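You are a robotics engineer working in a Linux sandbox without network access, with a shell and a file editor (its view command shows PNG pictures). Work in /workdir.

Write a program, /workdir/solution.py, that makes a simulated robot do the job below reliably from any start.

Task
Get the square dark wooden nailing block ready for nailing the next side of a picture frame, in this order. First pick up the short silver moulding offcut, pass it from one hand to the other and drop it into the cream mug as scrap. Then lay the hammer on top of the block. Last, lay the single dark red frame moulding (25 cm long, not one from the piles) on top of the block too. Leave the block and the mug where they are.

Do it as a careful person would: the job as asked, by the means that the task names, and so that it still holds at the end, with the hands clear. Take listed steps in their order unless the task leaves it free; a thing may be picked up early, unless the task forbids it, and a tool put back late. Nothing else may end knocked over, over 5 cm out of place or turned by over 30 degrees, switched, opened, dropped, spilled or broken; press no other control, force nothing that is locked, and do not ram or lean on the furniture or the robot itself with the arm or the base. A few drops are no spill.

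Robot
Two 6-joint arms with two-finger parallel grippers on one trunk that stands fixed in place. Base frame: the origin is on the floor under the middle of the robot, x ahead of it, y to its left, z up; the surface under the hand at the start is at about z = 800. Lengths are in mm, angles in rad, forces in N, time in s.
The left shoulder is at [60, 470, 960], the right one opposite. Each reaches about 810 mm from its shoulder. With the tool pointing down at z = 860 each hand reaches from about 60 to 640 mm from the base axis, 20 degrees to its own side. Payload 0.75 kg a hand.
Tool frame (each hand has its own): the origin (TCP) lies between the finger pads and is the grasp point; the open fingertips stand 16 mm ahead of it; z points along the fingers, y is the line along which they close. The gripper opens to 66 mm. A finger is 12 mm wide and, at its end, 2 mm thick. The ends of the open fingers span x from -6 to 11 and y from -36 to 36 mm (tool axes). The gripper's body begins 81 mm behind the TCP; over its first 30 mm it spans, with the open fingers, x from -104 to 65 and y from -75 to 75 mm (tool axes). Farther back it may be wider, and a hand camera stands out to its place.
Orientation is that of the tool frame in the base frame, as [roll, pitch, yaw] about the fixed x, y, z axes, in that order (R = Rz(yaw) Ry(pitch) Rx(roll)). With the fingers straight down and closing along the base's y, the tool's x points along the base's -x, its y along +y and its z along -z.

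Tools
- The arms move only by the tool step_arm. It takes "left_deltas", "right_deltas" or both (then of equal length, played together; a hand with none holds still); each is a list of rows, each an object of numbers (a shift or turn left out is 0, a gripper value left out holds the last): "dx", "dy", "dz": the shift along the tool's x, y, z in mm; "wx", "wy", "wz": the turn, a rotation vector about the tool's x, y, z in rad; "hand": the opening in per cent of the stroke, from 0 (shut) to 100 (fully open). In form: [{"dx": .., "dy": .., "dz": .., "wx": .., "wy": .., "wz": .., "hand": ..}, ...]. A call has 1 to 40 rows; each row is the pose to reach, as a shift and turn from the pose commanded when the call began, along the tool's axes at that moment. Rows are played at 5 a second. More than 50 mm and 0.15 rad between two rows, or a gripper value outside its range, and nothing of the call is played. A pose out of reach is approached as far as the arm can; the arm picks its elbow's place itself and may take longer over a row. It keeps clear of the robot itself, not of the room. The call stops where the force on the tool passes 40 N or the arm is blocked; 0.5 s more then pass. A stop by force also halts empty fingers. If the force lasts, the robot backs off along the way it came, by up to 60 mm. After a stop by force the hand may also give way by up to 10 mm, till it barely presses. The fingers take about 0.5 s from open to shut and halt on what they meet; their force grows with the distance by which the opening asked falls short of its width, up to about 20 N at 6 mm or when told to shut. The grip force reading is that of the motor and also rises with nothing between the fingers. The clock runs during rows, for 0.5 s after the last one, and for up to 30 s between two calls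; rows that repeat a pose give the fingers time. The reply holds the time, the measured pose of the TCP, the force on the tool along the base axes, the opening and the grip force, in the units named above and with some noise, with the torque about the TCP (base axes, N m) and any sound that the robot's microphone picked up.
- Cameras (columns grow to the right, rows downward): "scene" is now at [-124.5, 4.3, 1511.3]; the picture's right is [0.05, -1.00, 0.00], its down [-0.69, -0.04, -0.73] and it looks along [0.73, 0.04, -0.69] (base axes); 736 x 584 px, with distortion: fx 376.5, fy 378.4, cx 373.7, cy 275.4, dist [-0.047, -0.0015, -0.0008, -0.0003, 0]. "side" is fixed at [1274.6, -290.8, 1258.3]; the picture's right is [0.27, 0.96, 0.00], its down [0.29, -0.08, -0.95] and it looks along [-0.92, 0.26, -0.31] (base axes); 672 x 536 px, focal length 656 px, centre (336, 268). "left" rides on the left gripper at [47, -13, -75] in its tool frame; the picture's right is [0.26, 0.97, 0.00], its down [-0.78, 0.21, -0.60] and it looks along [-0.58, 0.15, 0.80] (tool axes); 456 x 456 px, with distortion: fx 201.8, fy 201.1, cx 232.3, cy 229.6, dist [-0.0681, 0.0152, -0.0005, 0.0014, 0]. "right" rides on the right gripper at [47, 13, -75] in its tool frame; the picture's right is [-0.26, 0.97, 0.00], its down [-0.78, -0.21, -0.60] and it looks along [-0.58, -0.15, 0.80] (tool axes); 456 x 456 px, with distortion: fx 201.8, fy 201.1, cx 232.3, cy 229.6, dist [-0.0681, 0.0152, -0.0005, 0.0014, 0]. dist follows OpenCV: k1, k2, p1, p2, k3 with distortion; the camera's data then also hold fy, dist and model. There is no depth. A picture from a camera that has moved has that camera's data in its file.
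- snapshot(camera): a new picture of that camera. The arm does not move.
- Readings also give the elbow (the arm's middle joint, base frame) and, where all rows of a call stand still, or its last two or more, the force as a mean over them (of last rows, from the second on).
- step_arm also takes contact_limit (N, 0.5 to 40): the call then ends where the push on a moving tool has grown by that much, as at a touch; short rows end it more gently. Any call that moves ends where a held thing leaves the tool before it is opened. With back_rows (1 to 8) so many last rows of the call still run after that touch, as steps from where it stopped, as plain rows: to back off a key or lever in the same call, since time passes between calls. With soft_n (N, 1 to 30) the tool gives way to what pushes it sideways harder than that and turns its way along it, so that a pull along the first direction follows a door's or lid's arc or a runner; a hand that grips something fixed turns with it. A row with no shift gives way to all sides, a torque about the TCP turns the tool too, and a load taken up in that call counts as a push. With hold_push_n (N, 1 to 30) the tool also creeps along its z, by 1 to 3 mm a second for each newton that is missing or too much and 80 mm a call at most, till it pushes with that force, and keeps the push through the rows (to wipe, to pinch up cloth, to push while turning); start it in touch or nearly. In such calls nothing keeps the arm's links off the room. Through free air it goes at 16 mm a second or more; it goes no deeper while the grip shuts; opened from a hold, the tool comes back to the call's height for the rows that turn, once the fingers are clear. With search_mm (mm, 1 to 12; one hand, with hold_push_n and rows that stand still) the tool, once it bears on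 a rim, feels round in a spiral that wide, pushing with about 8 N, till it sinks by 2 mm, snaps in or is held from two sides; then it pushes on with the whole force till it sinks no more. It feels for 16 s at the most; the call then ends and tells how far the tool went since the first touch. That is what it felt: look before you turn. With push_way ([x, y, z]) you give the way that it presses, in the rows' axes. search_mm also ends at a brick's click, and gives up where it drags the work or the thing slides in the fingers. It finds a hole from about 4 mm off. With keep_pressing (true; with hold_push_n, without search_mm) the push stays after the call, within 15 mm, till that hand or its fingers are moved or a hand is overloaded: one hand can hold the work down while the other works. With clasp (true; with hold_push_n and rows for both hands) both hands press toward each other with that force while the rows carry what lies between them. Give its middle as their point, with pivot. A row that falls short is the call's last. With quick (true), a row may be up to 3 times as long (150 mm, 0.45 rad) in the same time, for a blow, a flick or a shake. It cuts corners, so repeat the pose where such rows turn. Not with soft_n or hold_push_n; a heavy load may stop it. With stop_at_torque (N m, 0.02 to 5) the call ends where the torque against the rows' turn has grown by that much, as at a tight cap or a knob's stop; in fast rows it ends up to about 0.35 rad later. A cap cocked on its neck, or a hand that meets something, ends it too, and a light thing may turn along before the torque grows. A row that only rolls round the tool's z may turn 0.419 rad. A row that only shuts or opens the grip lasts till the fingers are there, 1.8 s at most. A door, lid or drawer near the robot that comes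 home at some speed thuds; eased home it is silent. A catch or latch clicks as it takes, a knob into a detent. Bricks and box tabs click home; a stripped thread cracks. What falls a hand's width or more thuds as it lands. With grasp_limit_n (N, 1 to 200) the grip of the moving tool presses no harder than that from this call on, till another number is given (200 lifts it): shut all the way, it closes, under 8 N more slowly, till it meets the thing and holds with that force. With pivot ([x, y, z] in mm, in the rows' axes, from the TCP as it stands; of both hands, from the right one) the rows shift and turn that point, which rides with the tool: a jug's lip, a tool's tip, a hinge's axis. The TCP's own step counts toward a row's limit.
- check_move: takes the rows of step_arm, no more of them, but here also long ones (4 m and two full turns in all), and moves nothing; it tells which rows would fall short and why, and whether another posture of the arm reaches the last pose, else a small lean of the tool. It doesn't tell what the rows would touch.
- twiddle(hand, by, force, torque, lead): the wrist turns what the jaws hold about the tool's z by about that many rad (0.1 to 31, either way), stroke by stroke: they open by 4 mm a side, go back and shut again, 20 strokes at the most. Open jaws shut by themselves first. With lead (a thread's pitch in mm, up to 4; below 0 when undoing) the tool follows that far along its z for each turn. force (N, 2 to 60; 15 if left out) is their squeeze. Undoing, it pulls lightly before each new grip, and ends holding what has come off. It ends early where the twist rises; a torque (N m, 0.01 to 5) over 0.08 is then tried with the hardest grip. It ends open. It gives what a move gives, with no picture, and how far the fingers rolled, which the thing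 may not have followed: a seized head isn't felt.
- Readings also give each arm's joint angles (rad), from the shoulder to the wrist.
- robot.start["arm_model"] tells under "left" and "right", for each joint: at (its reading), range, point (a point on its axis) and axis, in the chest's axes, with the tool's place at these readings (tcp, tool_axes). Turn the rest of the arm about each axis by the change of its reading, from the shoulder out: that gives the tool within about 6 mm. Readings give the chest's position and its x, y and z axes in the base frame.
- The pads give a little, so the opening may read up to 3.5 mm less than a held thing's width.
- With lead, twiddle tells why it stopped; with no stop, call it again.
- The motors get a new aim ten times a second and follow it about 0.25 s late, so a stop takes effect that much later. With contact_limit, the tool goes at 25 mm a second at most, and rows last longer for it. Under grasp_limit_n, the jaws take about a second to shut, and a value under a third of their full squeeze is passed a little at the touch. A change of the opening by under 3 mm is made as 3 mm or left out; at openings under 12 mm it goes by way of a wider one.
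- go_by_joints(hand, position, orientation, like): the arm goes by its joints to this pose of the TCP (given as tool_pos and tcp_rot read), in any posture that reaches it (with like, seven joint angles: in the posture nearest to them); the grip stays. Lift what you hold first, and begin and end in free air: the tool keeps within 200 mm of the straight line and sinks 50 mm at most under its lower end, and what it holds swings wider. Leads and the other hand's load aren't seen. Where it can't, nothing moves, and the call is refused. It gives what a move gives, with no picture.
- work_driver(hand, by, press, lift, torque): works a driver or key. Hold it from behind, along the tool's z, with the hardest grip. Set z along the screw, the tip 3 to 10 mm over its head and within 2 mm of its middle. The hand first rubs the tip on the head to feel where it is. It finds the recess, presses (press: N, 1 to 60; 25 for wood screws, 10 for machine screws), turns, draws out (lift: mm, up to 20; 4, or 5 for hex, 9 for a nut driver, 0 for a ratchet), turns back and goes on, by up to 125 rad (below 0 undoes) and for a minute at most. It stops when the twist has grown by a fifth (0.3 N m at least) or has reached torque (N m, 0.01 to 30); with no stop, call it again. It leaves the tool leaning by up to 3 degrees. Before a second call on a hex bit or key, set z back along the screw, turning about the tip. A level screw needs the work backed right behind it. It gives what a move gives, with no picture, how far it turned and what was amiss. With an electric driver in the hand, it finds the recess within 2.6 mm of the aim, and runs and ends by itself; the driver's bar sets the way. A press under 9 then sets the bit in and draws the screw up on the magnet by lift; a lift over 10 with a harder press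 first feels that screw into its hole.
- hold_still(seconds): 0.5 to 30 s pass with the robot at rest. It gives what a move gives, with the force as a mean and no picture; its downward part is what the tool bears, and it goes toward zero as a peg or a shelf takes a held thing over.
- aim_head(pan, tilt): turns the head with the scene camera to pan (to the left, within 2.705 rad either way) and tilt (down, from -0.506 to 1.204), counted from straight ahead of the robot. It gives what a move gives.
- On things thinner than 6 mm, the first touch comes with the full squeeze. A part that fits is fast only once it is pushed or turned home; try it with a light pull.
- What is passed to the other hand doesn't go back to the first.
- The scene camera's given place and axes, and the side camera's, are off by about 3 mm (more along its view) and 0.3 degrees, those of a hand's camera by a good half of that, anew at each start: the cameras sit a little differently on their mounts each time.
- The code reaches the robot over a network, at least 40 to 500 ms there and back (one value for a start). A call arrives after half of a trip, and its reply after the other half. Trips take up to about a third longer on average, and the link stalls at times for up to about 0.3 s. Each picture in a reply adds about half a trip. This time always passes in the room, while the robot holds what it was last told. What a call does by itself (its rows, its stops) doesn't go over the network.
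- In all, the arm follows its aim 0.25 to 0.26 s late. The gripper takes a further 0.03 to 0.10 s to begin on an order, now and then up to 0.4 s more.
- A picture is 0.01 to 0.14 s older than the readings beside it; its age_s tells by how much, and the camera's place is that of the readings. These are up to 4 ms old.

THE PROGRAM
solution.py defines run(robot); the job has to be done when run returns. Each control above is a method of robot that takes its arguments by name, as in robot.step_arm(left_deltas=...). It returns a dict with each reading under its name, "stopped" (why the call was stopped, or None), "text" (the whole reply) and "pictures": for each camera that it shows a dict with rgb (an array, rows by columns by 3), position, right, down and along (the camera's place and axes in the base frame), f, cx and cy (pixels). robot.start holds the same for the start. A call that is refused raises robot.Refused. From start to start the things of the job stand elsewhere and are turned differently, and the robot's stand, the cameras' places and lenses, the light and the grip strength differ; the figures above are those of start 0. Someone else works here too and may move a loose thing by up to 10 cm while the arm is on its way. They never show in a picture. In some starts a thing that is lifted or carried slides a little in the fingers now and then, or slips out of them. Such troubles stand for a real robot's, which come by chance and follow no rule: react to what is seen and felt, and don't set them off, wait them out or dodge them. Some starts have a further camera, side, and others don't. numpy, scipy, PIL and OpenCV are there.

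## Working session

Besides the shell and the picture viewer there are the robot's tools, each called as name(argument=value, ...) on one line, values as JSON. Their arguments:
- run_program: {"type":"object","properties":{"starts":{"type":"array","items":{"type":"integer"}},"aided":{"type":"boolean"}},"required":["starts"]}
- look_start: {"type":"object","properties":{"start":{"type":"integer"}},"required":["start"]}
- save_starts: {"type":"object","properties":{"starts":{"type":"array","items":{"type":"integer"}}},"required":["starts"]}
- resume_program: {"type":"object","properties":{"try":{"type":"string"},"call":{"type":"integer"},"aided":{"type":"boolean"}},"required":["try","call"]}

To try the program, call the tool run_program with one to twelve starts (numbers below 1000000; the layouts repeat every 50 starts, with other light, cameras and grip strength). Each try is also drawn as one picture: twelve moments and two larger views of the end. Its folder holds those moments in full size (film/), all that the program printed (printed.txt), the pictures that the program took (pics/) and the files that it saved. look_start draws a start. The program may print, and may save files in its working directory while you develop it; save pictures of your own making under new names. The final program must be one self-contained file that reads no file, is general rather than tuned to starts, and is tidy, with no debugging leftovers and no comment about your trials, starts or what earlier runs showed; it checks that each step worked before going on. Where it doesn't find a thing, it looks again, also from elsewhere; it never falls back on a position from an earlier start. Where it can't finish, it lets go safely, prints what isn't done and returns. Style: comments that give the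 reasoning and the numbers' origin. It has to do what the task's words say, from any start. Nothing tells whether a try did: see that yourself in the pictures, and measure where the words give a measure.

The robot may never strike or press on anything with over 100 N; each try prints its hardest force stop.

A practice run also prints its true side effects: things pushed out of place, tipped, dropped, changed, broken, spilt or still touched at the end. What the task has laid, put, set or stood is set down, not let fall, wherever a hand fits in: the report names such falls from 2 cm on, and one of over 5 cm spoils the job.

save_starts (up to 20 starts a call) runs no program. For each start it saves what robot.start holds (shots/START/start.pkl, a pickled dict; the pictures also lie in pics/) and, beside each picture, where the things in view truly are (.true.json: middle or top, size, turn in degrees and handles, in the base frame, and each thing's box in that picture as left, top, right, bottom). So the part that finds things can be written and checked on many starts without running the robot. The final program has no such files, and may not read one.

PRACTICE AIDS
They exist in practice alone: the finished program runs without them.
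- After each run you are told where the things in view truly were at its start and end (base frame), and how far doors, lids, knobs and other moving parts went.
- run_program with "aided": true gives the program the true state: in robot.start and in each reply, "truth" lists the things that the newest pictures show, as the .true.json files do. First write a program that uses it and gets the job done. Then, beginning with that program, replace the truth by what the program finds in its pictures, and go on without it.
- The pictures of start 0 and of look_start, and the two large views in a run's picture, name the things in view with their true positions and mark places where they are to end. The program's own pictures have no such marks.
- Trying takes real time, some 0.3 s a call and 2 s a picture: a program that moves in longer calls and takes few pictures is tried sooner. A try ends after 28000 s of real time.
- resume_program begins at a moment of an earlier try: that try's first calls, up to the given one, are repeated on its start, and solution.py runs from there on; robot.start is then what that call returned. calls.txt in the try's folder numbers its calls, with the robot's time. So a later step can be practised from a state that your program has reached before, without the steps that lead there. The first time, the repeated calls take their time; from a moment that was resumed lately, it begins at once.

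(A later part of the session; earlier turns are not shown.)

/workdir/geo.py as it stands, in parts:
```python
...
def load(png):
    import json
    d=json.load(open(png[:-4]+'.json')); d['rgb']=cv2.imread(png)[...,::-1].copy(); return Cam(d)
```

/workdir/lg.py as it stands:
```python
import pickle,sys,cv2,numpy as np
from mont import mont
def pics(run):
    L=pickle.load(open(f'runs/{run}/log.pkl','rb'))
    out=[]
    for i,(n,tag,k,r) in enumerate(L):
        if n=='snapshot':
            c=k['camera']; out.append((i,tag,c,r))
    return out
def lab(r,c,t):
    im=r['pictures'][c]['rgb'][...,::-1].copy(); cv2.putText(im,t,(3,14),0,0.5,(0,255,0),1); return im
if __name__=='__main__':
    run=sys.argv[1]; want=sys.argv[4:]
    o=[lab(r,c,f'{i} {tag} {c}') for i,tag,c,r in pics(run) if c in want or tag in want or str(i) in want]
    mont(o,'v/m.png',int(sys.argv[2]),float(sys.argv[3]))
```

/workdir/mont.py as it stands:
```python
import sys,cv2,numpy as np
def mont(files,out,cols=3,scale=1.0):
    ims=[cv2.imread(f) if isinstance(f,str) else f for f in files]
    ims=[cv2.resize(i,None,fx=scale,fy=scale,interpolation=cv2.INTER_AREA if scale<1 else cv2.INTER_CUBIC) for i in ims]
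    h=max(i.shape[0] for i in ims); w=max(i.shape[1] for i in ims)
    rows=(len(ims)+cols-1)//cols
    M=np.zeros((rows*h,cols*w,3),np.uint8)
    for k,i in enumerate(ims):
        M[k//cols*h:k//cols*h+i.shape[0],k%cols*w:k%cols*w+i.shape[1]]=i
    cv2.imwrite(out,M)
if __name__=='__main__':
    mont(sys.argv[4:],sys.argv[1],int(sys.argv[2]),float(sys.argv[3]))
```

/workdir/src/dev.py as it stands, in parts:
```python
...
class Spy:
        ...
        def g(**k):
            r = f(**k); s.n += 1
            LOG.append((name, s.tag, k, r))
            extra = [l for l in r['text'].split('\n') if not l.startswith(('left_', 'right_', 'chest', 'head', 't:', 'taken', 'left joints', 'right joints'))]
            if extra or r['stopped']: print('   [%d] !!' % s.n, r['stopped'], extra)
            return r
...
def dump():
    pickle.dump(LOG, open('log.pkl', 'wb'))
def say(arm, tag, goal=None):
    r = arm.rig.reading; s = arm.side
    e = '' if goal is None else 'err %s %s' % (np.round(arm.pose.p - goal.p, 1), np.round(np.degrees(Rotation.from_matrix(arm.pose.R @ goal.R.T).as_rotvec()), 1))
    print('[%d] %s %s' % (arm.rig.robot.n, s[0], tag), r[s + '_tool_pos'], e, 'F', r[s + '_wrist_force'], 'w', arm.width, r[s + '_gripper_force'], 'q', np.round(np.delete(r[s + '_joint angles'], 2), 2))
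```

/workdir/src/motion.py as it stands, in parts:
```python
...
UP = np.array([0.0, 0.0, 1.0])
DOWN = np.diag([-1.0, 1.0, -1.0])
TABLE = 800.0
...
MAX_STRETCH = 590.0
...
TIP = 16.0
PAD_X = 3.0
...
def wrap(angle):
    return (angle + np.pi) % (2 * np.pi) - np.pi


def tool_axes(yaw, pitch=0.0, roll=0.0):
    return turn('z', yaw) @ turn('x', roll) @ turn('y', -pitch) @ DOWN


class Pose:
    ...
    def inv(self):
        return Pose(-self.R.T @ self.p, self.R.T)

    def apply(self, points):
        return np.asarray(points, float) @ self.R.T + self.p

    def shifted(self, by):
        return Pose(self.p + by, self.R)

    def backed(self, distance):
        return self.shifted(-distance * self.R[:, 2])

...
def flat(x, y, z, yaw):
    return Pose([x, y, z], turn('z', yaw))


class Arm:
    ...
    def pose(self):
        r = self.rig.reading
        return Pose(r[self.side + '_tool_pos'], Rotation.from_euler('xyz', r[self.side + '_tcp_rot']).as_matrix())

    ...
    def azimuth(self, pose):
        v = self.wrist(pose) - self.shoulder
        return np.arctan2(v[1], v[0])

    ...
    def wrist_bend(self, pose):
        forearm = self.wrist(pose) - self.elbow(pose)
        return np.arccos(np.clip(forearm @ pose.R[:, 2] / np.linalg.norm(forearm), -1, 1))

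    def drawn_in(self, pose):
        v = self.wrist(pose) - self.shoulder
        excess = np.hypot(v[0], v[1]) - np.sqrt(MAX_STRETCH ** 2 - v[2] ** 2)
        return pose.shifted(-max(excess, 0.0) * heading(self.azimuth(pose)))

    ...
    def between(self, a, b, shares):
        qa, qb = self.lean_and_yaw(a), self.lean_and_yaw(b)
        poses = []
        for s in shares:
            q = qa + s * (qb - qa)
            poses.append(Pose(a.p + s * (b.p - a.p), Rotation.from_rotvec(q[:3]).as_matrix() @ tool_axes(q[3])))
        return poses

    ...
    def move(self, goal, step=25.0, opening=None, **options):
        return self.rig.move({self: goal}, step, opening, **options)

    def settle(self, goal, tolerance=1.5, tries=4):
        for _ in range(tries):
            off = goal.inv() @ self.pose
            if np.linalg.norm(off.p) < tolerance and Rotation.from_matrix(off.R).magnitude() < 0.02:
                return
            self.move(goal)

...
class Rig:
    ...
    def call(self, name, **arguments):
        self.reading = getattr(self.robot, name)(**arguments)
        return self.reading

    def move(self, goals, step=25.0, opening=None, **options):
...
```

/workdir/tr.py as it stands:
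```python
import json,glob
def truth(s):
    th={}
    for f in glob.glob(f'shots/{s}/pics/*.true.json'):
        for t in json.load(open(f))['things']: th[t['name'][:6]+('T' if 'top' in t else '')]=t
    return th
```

View /workdir/v/m.png

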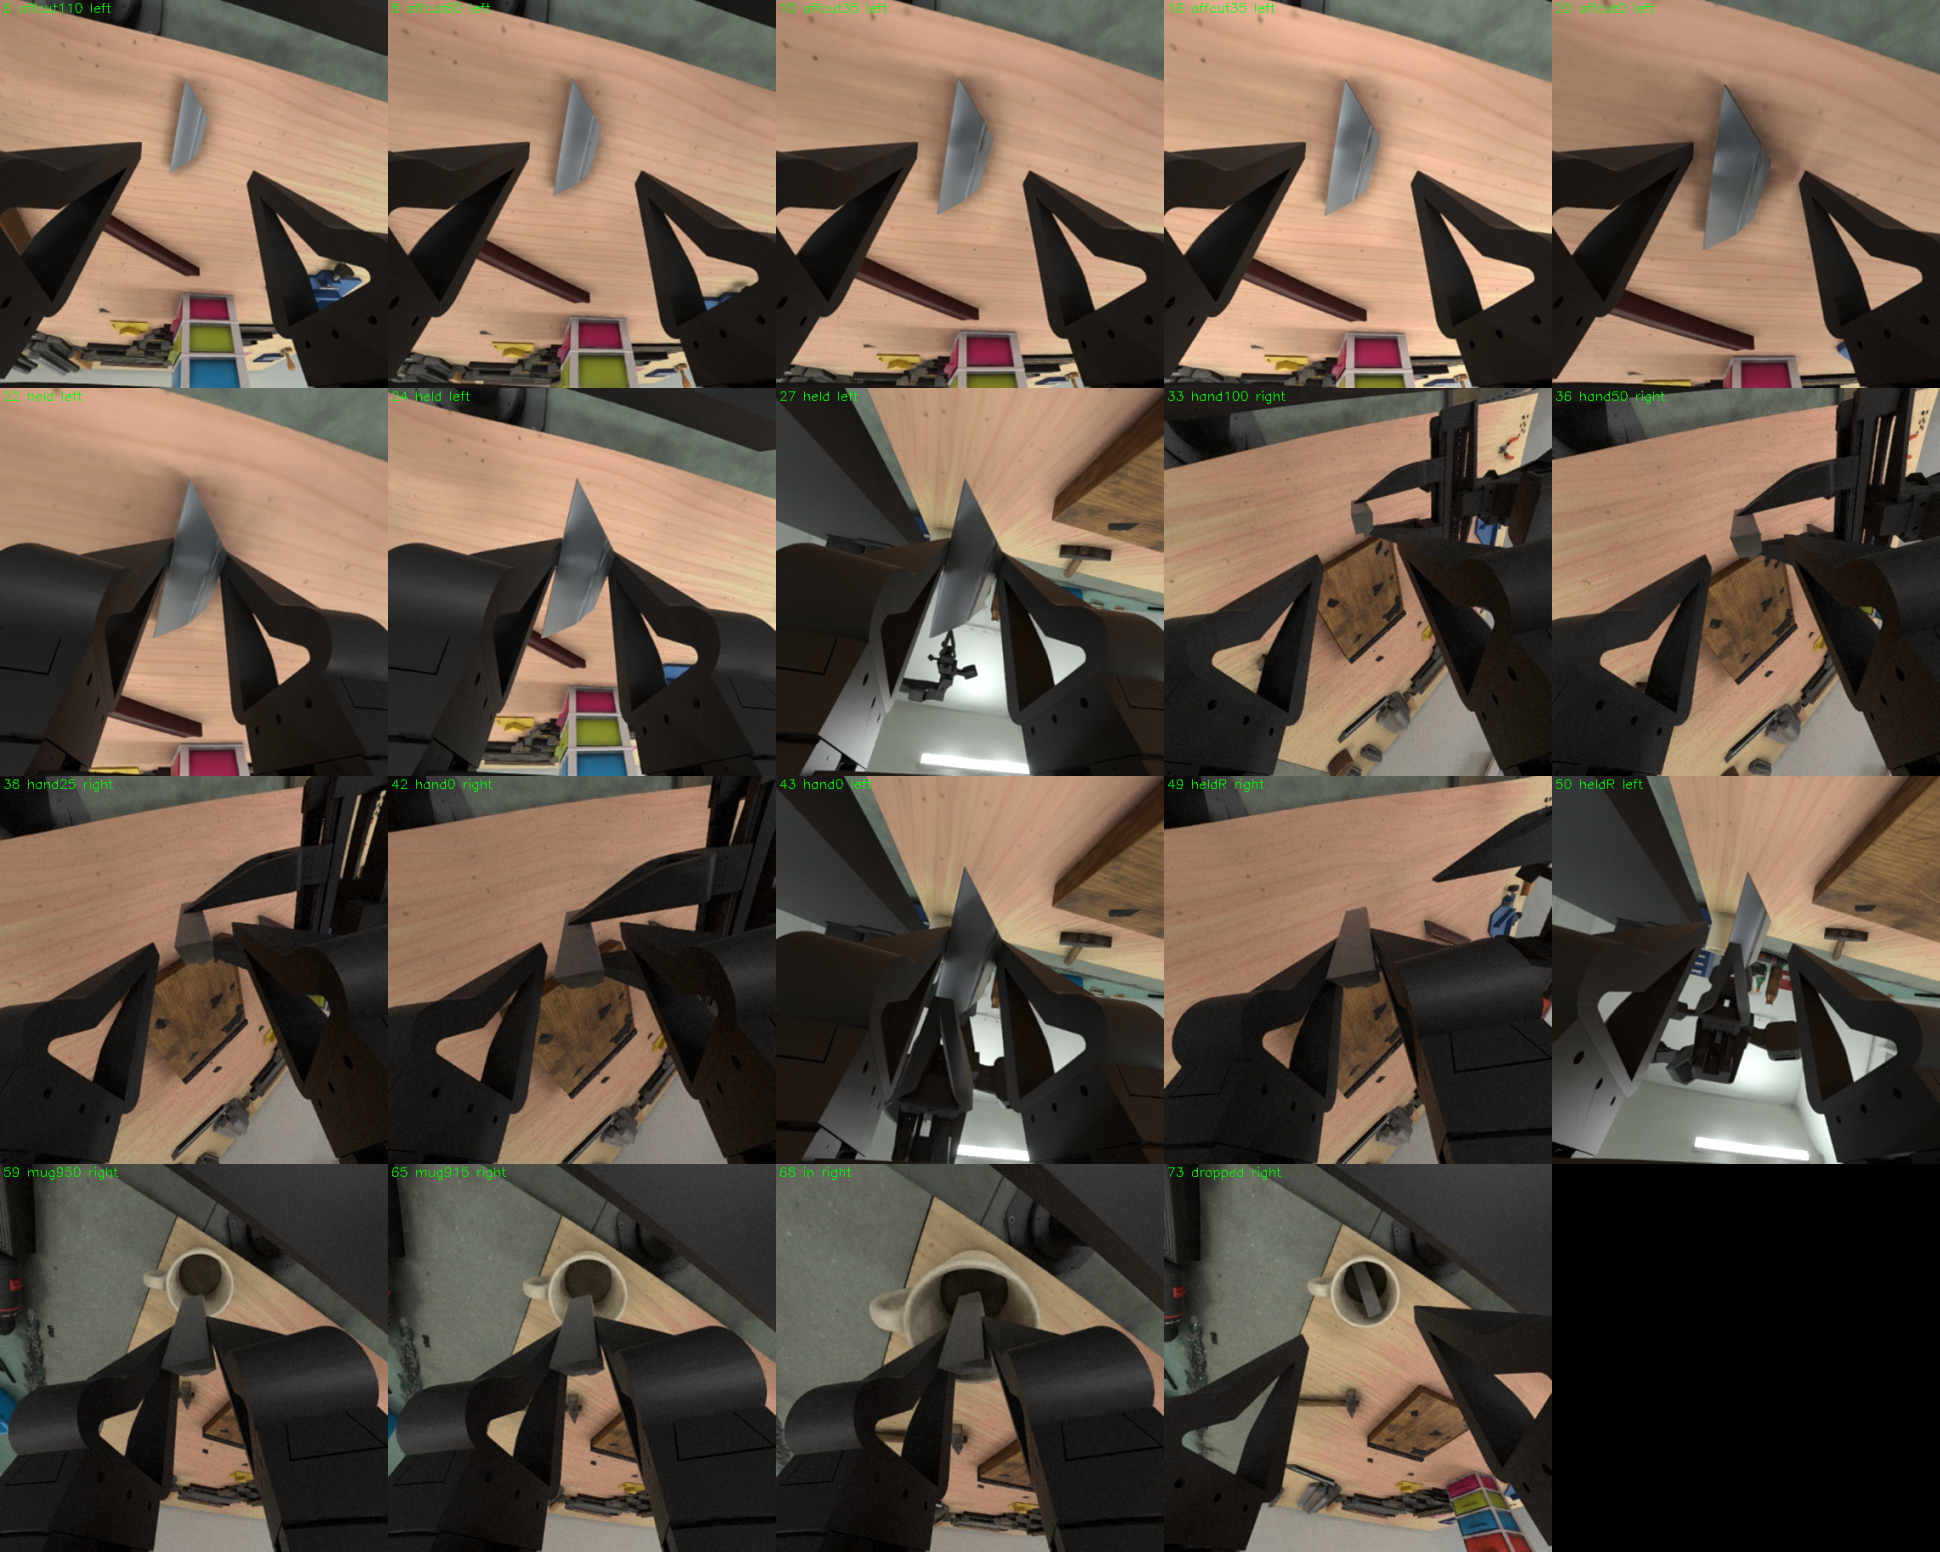

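View /workdir/v/m2.png

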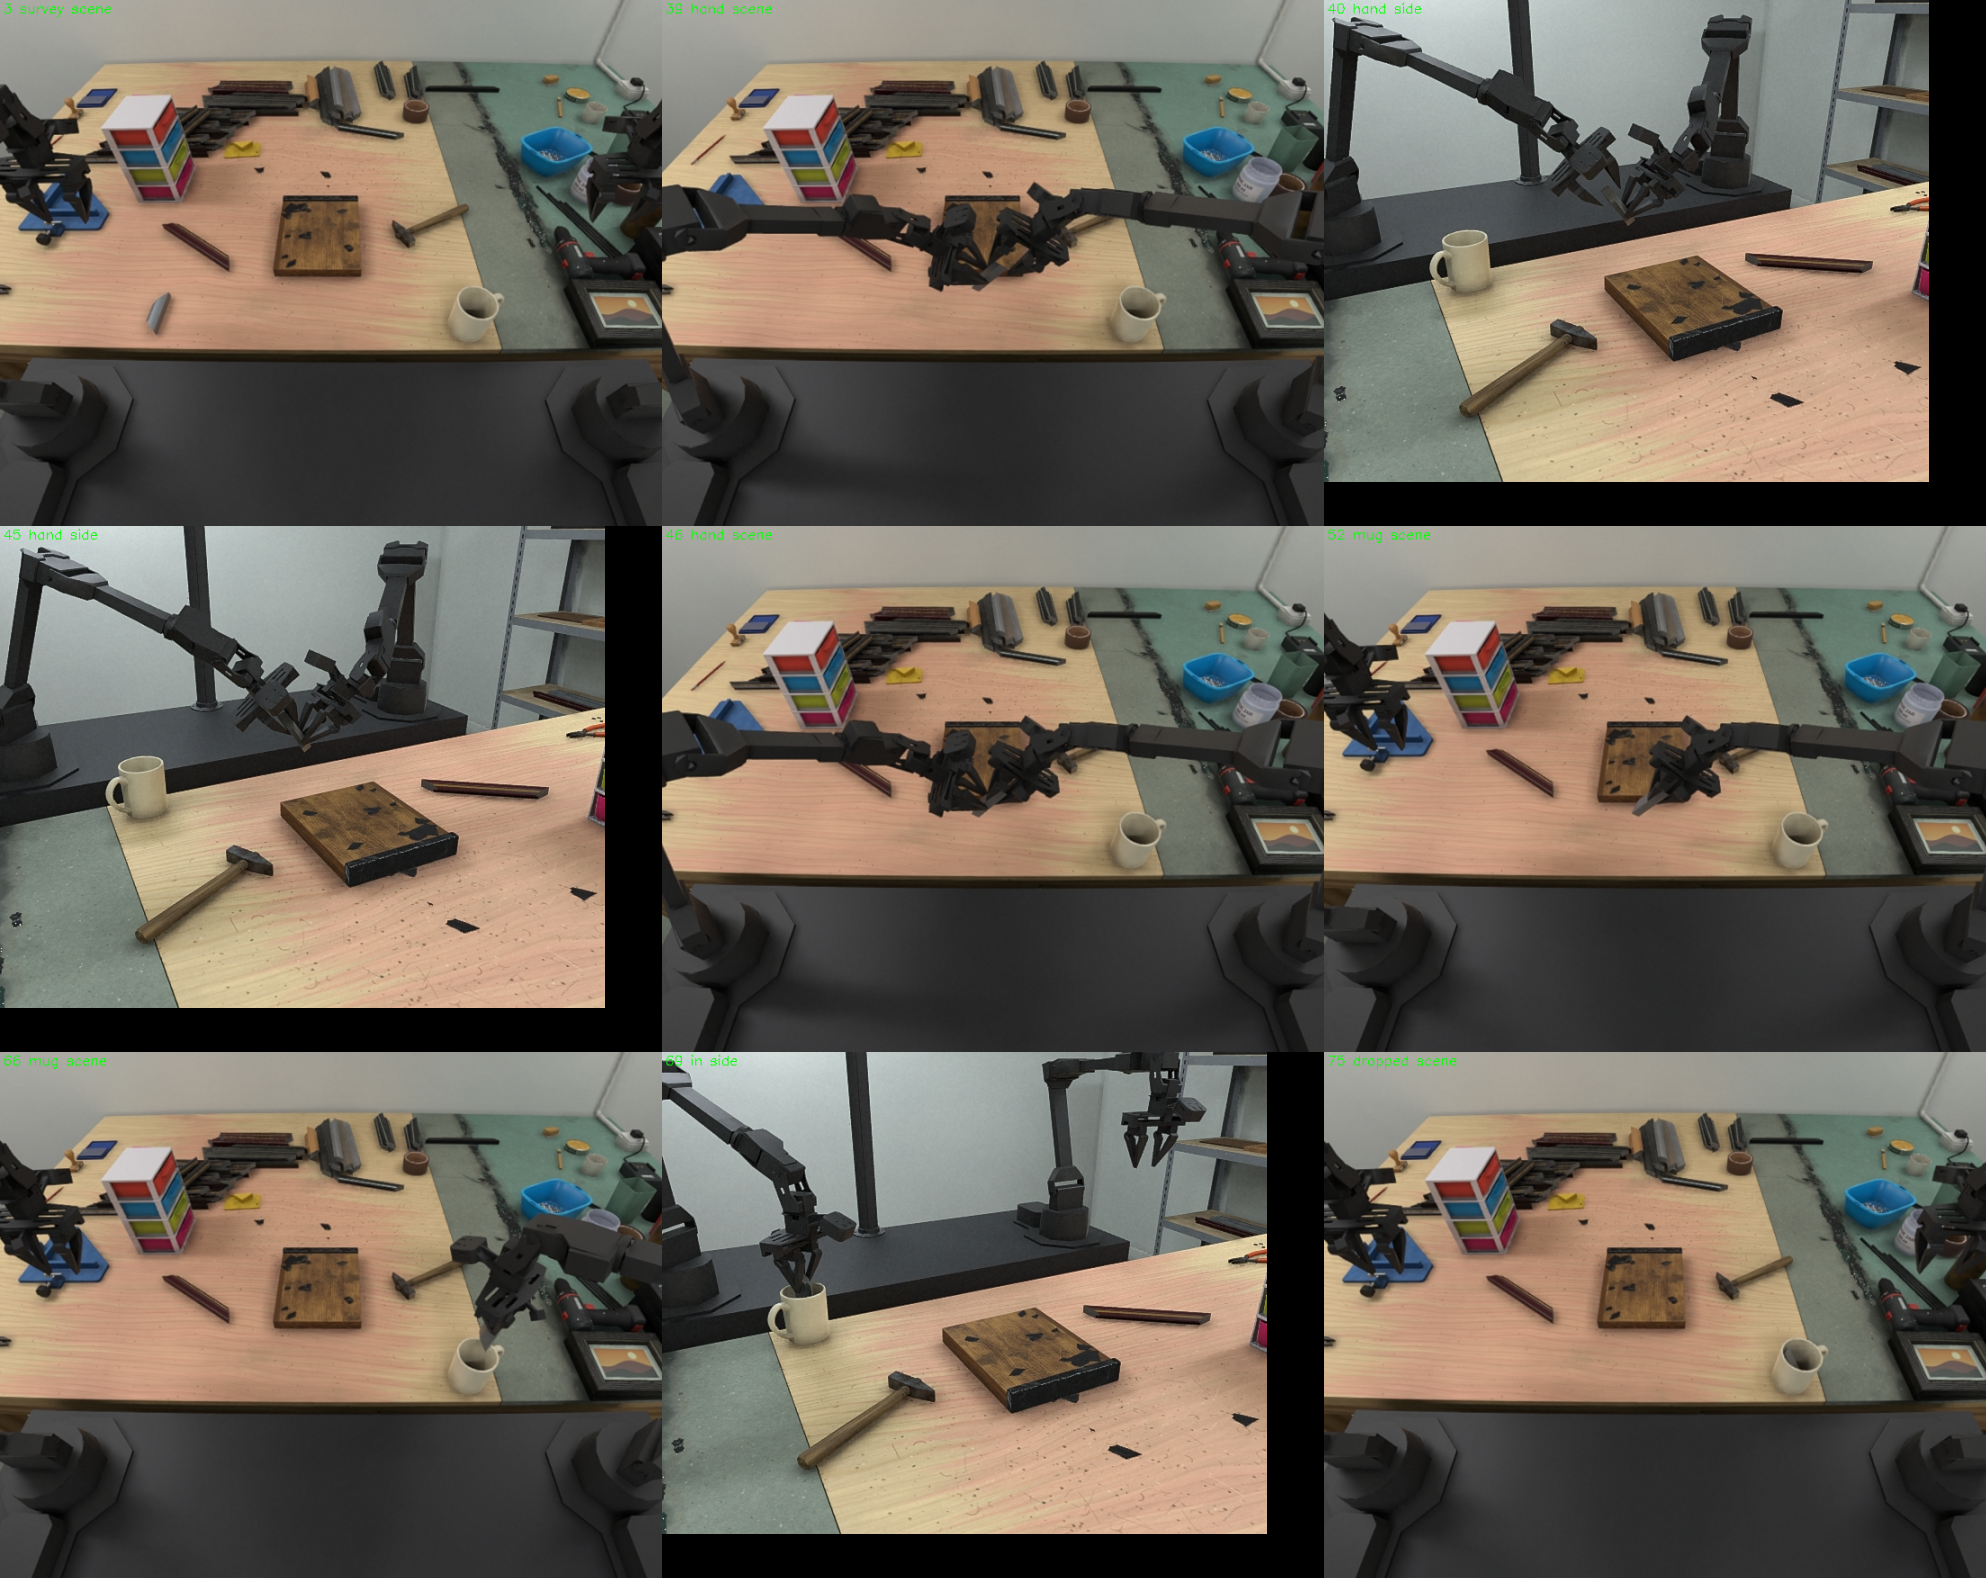

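```bash
cd /workdir
cat > src/plan.py <<'E'

BLOCK_TOP = TABLE + 30.0
BLOCK_NEAR, BLOCK_FENCE, BLOCK_HALF_WIDTH = -115.0, 118.0, 100.0
MUG_RADIUS, MUG_RIM = 39.0, TABLE + 95.0


def hand_balls(opening):
    half = opening / 2
    balls = [(47, 0, -75, 24), (-80, 0, -103, 28), (0, 0, -165, 35), (0, 0, -200, 38)]
    balls += [(0, y, -118, 30) for y in (-78, -40, 0, 40, 78)]
    for s in (-1, 1):
        balls += [(PAD_X, s * (half + 1), 11, 5), (PAD_X, s * (half + 4), -4, 7), (PAD_X, s * (half + 8), -22, 11),
                  (PAD_X, s * (half + 14), -45, 17), (PAD_X, s * (half + 20), -72, 22)]
    return np.array(balls, float)


def gap_to_box(points, frame, low, high):
    q = frame.inv().apply(points)
    outside = np.maximum(np.maximum(low - q, q - high), 0)
    return np.linalg.norm(outside, axis=1)


def gap_to_mug(points, mug):
    across = np.hypot(*(points[:, :2] - mug.p[:2]).T)
    gaps = [np.hypot(np.maximum(across - radius, 0), np.maximum(points[:, 2] - top, 0))
            for radius, top in ((MUG_RADIUS + 4, MUG_RIM + 15), (MUG_RADIUS + 38, MUG_RIM - 12))]
    return np.minimum(*gaps)


def arm_balls(arm, pose, opening):
    balls = hand_balls(opening)
    wrist, elbow = arm.wrist(pose), arm.elbow(pose)
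    forearm = [wrist + s * (elbow - wrist) for s in (0.2, 0.4, 0.6)]
    return np.vstack([pose.apply(balls[:, :3]), forearm]), np.r_[balls[:, 3], [35, 35, 35]]


def grip_on(along, across, backwards, pitch, roll, opening):
    """Tool pose in the frame of a lying thing, with the lowest finger corner on the surface."""
    R = tool_axes(np.pi * backwards, pitch, roll)
    corners = np.array([(x, y, TIP) for x in (PAD_X - 5, PAD_X + 5) for y in (-opening / 2, opening / 2)])
    contact = np.array([PAD_X, 0, TIP - 9]) @ R.T
    return Pose([along - contact[0], across - contact[1], -(corners @ R.T)[:, 2].min()], R)


HAMMER_OUTLINE = np.array([(-110, -43.5, 0), (-89, -43.5, 0), (-100, 43.5, 0), (-117, -3, 0), (117, -15, 0), (117, 9, 0)])
MOULDING_OUTLINE = np.array([(u, v, 0) for u in (-125, 125) for v in (-15, 15)], float)
LANE_SPLIT = 22.0


def places_for(name):
    """Lying poses in the block's frame and what each costs."""
    if name == 'hammer':
        grid = np.meshgrid(np.arange(-70, 61, 5.0), np.arange(-65, 0, 5.0), np.radians(np.arange(-180, 180, 5)))
        outline = HAMMER_OUTLINE
    else:
        grid = np.meshgrid(np.arange(-50, -19, 5.0), [58.0], np.radians([0, 180]))
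        outline = MOULDING_OUTLINE
    x, y, yaw = (g.ravel() for g in grid)
    px = x[:, None] + np.cos(yaw)[:, None] * outline[:, 0] - np.sin(yaw)[:, None] * outline[:, 1]
    py = y[:, None] + np.sin(yaw)[:, None] * outline[:, 0] + np.cos(yaw)[:, None] * outline[:, 1]
    overhang = np.maximum(np.maximum(BLOCK_NEAR - px, np.abs(py) - BLOCK_HALF_WIDTH), 0).max(axis=1)
    on_fence = px.max(axis=1) > BLOCK_FENCE - 12
    margin = np.minimum(x - BLOCK_NEAR, BLOCK_HALF_WIDTH - np.abs(y))
    cost = 0.3 * overhang + 0.6 * np.maximum(55 - margin, 0)
    if name == 'hammer':
        head_on = (px[:, :3].min(axis=1) > BLOCK_NEAR + 12) & (py[:, :3].min(axis=1) > -BLOCK_HALF_WIDTH + 2)
        keep = head_on & (py.max(axis=1) < LANE_SPLIT) & (px[:, :4].max(axis=1) < BLOCK_FENCE - 15)
        cost = cost + 15 * on_fence
    else:
        keep = ~on_fence
    return np.c_[x, y, yaw, cost][keep]


def plan_transfer(arm, name, thing, block, mug):
    along, across, opening = (-60.0, -3.0, 46.0) if name == 'hammer' else (0.0, 0.0, 56.0)
    places = places_for(name)
    yaws = block.yaw + places[:, 2]
    spots = block.apply(np.c_[places[:, :2], np.full(len(places), BLOCK_TOP - TABLE)])
    best = None
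    for backwards in (0, 1):
        for pitch in range(0, 46, 5):
            for roll in (range(-24, 25, 4) if name == 'hammer' else (-8, -4, 0, 4, 8)):
                grip = grip_on(along, across, backwards, np.radians(pitch), np.radians(roll), opening)
                pick = thing @ grip
                cost = 0.25 * pitch + 0.5 * abs(roll) + 0.06 * roll ** 2
                cost += 5 * max(arm.stretch(pick.shifted(20 * UP)) - MAX_STRETCH + 4, 0) + 0.1 * max(arm.stretch(pick) - 560, 0)
                cost += 60 * max(abs(wrap(thing.yaw + np.pi * backwards - arm.azimuth(pick))) - 2.0, 0)
                cost += 150 * max(0.35 - arm.wrist_bend(pick), 0)
                points, radii = arm_balls(arm, pick, opening)
                cost += 2 * max(20 - (gap_to_mug(points, mug) - radii).min(), 0)
                cost += 2 * max(8 - (gap_to_box(points, block, [BLOCK_NEAR, -103, 0], [133, 103, 37]) - radii).min(), 0)
                w = arm.wrist(grip.shifted(20 * UP))
                wrists = spots + np.c_[np.cos(yaws) * w[0] - np.sin(yaws) * w[1], np.sin(yaws) * w[0] + np.cos(yaws) * w[1], np.full(len(yaws), w[2])]
                stretch = np.linalg.norm(wrists - arm.shoulder, axis=1)
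                total = cost + places[:, 3] + 5 * np.maximum(stretch - MAX_STRETCH + 4, 0) + 0.1 * np.maximum(stretch - 560, 0)
                for i in np.argsort(total)[:8]:
                    if best is not None and total[i] > best[0]:
                        break
                    place = flat(*spots[i], yaws[i])
                    points, radii = arm_balls(arm, place @ grip, opening)
                    value = total[i] + 2 * max(20 - (gap_to_mug(points, mug) - radii).min(), 0)
                    if best is None or value < best[0]:
                        best = (value, grip, place, (backwards, pitch, roll, places[i, :2], round(np.degrees(places[i, 2]))))
    return best
E
cat > tplan.py <<'E'
import pickle,time
exec(open('src/motion.py').read()); exec(open('src/plan.py').read())
from tr import truth
class Rb: start=pickle.load(open('shots/0/start.pkl','rb'))
rig=Rig(Rb)
for s in range(40):
    T=truth(s); o=lambda k,c='centre',a=0: flat(*T[k][c][:2],TABLE,np.radians(T[k]['yaw']+a))
    blk=o('nailinT','top',91); mug=Pose(o('mug').apply([-19,0,0]),np.eye(3))
    t=time.time()
    a=plan_transfer(rig.right,'hammer',o('hammer'),blk,mug); b=plan_transfer(rig.left,'moulding',o('twenty'),blk,mug)
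    print(s,blk.p[:2],T['hammer']['yaw'],round(a[0]),*a[3],round(rig.right.stretch(o('hammer')@a[1])),round(rig.right.stretch(a[2]@a[1])),'|',round(b[0]),*b[3])
print(time.time()-t)
E
python3 tplan.py
```

```text
0 [522. 100.] -12.0 26 0 35 0 [  5. -25.] 15 487 581 | 17 0 0 0 [-20.  58.] 0
1 [522.  50.] -61.0 22 1 45 0 [-10. -50.] -165 581 584 | 19 0 0 0 [-20.  58.] 180
2 [522.  50.] -18.0 22 0 25 0 [  5. -25.] 15 509 565 | 19 0 0 0 [-20.  58.] 180
3 [522.  50.] -78.0 53 1 0 -20 [  5. -45.] 5 581 576 | 19 0 0 0 [-20.  58.] 180
4 [522.   0.] -93.0 16 1 40 0 [-15. -45.] -170 485 562 | 22 0 15 0 [-20.  58.] 0
5 [572.  50.] 20.0 25 0 30 0 [  5. -25.] 15 466 581 | 22 0 20 0 [-20.  58.] 0
6 [572.  50.] -125.0 35 1 45 4 [-50. -50.] -165 450 584 | 22 1 20 0 [-20.  58.] 180
7 [522. 100.] -104.0 38 1 45 0 [-40. -65.] -155 489 585 | 17 0 0 0 [-20.  58.] 0
8 [522.  50.] -8.0 26 0 35 0 [ 30. -20.] 15 578 557 | 19 0 0 0 [-20.  58.] 180
9 [522.  50.] -22.0 24 0 30 0 [ 10. -45.] 5 579 557 | 19 0 0 0 [-20.  58.] 180
10 [522.   0.] -113.0 16 1 40 0 [-15. -45.] -170 516 562 | 22 1 15 0 [-20.  58.] 180
11 [522.   0.] -31.0 18 0 10 0 [  5. -45.] 5 504 564 | 22 1 15 0 [-20.  58.] 180
12 [572.  50.] -131.0 35 1 45 0 [-35. -65.] -155 490 582 | 22 0 20 0 [-20.  58.] 0
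13 [522.   0.] -1.0 18 0 10 0 [  5. -45.] 5 515 564 | 22 0 15 0 [-20.  58.] 0
14 [522.  50.] -135.0 24 1 45 4 [-15. -45.] -170 461 583 | 19 1 0 0 [-20.  58.] 0
15 [522. 100.] -84.0 146 1 45 -20 [-70. -65.] -155 587 596 | 17 0 0 0 [-20.  58.] 0
16 [522.  50.] -66.0 20 1 45 0 [-10. -50.] -165 524 584 | 19 1 0 0 [-20.  58.] 0
17 [522. 100.] 178.0 38 1 45 0 [-40. -65.] -155 462 585 | 17 0 0 0 [-20.  58.] 0
18 [572.  50.] -123.0 35 1 45 0 [-35. -65.] -155 505 582 | 22 1 20 0 [-20.  58.] 180
19 [522.   0.] -24.0 23 0 25 0 [ 30. -20.] 15 575 545 | 22 1 15 0 [-20.  58.] 180
20 [522.   0.] -134.0 16 1 40 0 [-15. -45.] -170 464 562 | 22 0 15 0 [-20.  58.] 0
21 [522.  50.] -74.0 20 1 45 0 [-10. -50.] -165 508 584 | 20 0 0 0 [-20.  58.] 180
22 [522.  50.] -72.0 20 1 45 0 [-10. -50.] -165 499 584 | 31 0 5 -8 [-20.  58.] 0
23 [572.  50.] -113.0 35 1 45 4 [-50. -50.] -165 464 584 | 22 1 20 0 [-20.  58.] 180
24 [572.  50.] -10.0 26 0 40 0 [  5. -25.] 15 572 556 | 22 0 20 0 [-20.  58.] 0
25 [522.  50.] -45.0 22 0 25 0 [  5. -25.] 15 495 565 | 19 0 0 0 [-20.  58.] 180
26 [522.   0.] -14.0 22 0 25 0 [ 30. -20.] 15 567 545 | 23 0 20 0 [-20.  58.] 0
27 [522.  50.] -26.0 24 0 15 4 [  5. -45.] 5 470 580 | 19 0 0 0 [-20.  58.] 180
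28 [522. 100.] -80.0 29 0 35 0 [  5. -25.] 15 570 581 | 17 1 0 0 [-20.  58.] 0
29 [522.  50.] -77.0 21 1 45 0 [-10. -50.] -165 572 584 | 19 0 0 0 [-20.  58.] 180
30 [522.  50.] -88.0 20 1 45 0 [-10. -50.] -165 552 584 | 33 0 25 0 [-20.  58.] 0
31 [522.  50.] 3.0 22 0 25 0 [  5. -25.] 15 466 565 | 19 0 5 0 [-20.  58.] 0
32 [522. 100.] -89.0 38 1 45 0 [-40. -65.] -155 539 585 | 17 0 0 0 [-20.  58.] 0
33 [522.   0.] -175.0 16 1 40 0 [-15. -45.] -170 440 562 | 22 0 15 0 [-20.  58.] 0
34 [522.  50.] -52.0 26 1 45 0 [-10. -50.] -165 581 584 | 19 0 0 0 [-20.  58.] 180
35 [522.  50.] -84.0 20 1 45 0 [-10. -50.] -165 559 584 | 19 0 0 0 [-20.  58.] 180
36 [572.  50.] -46.0 25 0 35 0 [  5. -25.] 15 485 568 | 22 1 20 0 [-20.  58.] 180
37 [522. 100.] -29.0 52 0 30 4 [  5. -25.] 15 566 585 | 17 1 0 0 [-20.  58.] 0
38 [572.   0.] -28.0 21 0 25 0 [  5. -35.] 10 488 557 | 26 1 30 0 [-20.  58.] 180
39 [522.   0.] -55.0 17 1 35 0 [-15. -45.] -170 575 575 | 22 0 15 0 [-20.  58.] 0
0.09954500198364258
```

```bash
cd /workdir; python3 - <<'E'
s=open('src/motion.py').read()
s=s.replace("poses.append(Pose(a.p + s * (b.p - a.p), Rotation.from_rotvec(q[:3]).as_matrix() @ tool_axes(q[3])))","poses.append(self.drawn_in(Pose(a.p + s * (b.p - a.p), Rotation.from_rotvec(q[:3]).as_matrix() @ tool_axes(q[3]))))")
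s=s.replace("""            off = goal.inv() @ self.pose
""","""            off = self.drawn_in(goal).inv() @ self.pose
""").replace("tolerance=1.5, tries=4","tolerance=2.5, tries=3")
open('src/motion.py','w').write(s)
E
cat > src/aid1.py <<'E'
def snap(rig,cam,tag):
    rig.robot.tag=tag
    r=rig.robot.snapshot(camera=cam); r['reading']=rig.reading
    for t in r['truth']:
        k=t['name'][:6]+('T' if 'top' in t else '')
        if k in ('silver','hammer','twenty','mug','nailinT'): TR[k]=t
    return r
TR={}
def tr(k):
    t=TR[k]; return '%s %s yaw %s tilt %s z %s'%(k,t['centre'],t['yaw'],t['tilt'],t['foot_top_z'])
def obj(k):
    t=TR[k]; return flat(*t['centre'][:2],TABLE,np.radians(t['yaw']))
def block():
    t=TR['nailinT']; return flat(*t['top'][:2],TABLE,np.radians(t['yaw']+91))
def mugp():
    return Pose(obj('mug').apply([-19,0,0]),np.eye(3))
def touch(arm,goal,depth=7):
    for i in range(3):
        g=goal.shifted(-UP*depth*(i+1))
        ok=arm.move(g,step=5,contact_limit=12); say(arm,'touch',goal)
        lag=arm.pose.p[2]-g.p[2]
        if lag>4.5 or not ok: break
def run(robot):
    robot=Spy(robot)
    try: job(robot)
    finally: dump()
def descend(rig,arm,k,plan,opening):
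    for att in range(3):
        o=obj(k); g=plan(o)
        moved=False
        for h in (110,65,35):
            arm.move(g.shifted(UP*h),opening=opening if h<110 else 66,step=25 if h==110 else 12)
            if h==35: arm.settle(g.shifted(UP*h))
            snap(rig,arm.side,k+str(h))
            if np.linalg.norm(obj(k).p-o.p)>5: moved=True; print('MOVED at',h,k,obj(k).p-o.p); break
        if not moved: break
        arm.move(arm.pose.shifted(UP*50))
    arm.move(g.shifted(UP*8),step=8); arm.settle(g.shifted(UP*8)); say(arm,'pre',g.shifted(UP*8))
    snap(rig,arm.side,k+'8')
    touch(arm,g)
    arm.grip(0); say(arm,'shut',g); 
    return o,g
def job(robot):
    rig=Rig(robot); L,R=rig.left,rig.right
    park={L:Pose([330,470,1080],tool_axes(0)),R:Pose([330,-470,1080],tool_axes(0))}
    rig.move(park); rig.call('aim_head',pan=0,tilt=0.8); snap(rig,'scene','survey')
    def sgn(o): return 1 if abs(wrap(o.yaw-L.azimuth(Pose(o.p,DOWN))))<np.pi/2 else -1
    o,g=descend(rig,L,'silver',lambda o:o@grip_on(-7*sgn(o),0,sgn(o)<0,0,0,66),66); s=sgn(o)
    inhand=L.pose.inv()@o
    L.move(L.pose.shifted(UP*70),step=12); snap(rig,'left','heldL'); print(tr('silver'),(L.pose@inhand).apply([0,0,9]))
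    al=np.radians(50)
    H=Pose([block().p[0]-215,block().p[1]+40,895],tool_axes(-np.pi/2,al))
    zr=H.R[:,0]; xr=np.array([-1.,0,0]); Rr=np.c_[xr,np.cross(zr,xr),zr]
    L.move(H); L.settle(H); say(L,'offer',H); snap(rig,'left','offerL'); print(tr('silver'), (L.pose@inhand).apply([0,0,9]))
    if L.width>20:
        tgt=(L.pose@inhand).apply([s*30,-5,9])
        G=Pose(tgt-PAD_X*xr,Rr)
        R.move(G.backed(130),opening=52)
        for b in (60,30):
            R.move(G.backed(b),step=12); R.settle(G.backed(b)); snap(rig,'right','hand%d'%b)
        R.move(G,step=8); R.settle(G); say(R,'at',G); snap(rig,'right','hand0'); snap(rig,'left','hand0L')
        R.grip(0); say(R,'shut')
        inR=R.pose.inv()@L.pose@inhand
        L.grip(50); L.move(L.pose.backed(70),step=12); snap(rig,'right','heldR'); print(tr('silver'),(R.pose@inR).apply([0,0,9]))
        L.move(park[L],opening=66)
        m=mugp().p; az=R.azimuth(Pose(m,DOWN)); tip=inR.apply([-s*50,0,9])
        def over(z):
            Rm=tool_axes(az); return Pose(np.r_[m[:2],z]-Rm@tip,Rm)
        R.move(Pose(R.pose.p+[0,-40,110],tool_axes(0)))
        R.move(over(915)); snap(rig,'right','mug915'); 
        if np.linalg.norm(mugp().p-m)>5: print('MOVED mug',mugp().p-m); m=mugp().p; R.move(over(915))
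        R.settle(over(915)); snap(rig,'right','mug915'); print(tr('silver'),(R.pose@inR).apply([0,0,9]),m)
        R.move(over(825),step=10,contact_limit=15); say(R,'in',over(825))
        R.grip(34); R.move(over(930),step=12); R.grip(66); snap(rig,'right','dropped')
    rig.move(park,opening=66); snap(rig,'scene','dropped')
    for arm,k,name,op in ((R,'hammer','hammer',46),(L,'twenty','moulding',56)):
        P={}
        def plan(o):
            P['b']=plan_transfer(arm,name,o,block(),mugp()); print(name,round(P['b'][0]),P['b'][3]); return o@P['b'][1]
        o,g=descend(rig,arm,k,plan,op)
        _,grip,place,_=P['b']; grip=o.inv()@arm.pose
        arm.move(arm.pose.shifted(UP*75),step=10); say(arm,'lift'); snap(rig,arm.side,k+'held'); print(tr(k),(arm.pose@grip.inv()).apply([0,0,10]))
        t=place@grip
        arm.move(t.shifted(UP*45),step=18); arm.settle(t.shifted(UP*45)); say(arm,'over',t.shifted(UP*45)); snap(rig,arm.side,k+'over'); snap(rig,'scene',k+'over'); print(tr(k),(arm.pose@grip.inv()).apply([0,0,10]))
        arm.move(t.shifted(UP*12),step=8); arm.settle(t.shifted(UP*12))
        touch(arm,t); snap(rig,'side',k+'down'); print(tr(k))
        arm.grip(arm.width+18); arm.move(arm.pose.shifted(UP*70),step=12); snap(rig,arm.side,k+'laid'); print(tr(k),place.p,np.degrees(place.yaw))
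        arm.move(arm.pose.shifted(UP*60),opening=66); arm.move(park[arm]); snap(rig,'scene',k+'laid')
E
cat src/motion.py src/plan.py src/dev.py src/aid1.py > solution.py
```

```text
(no output)
```

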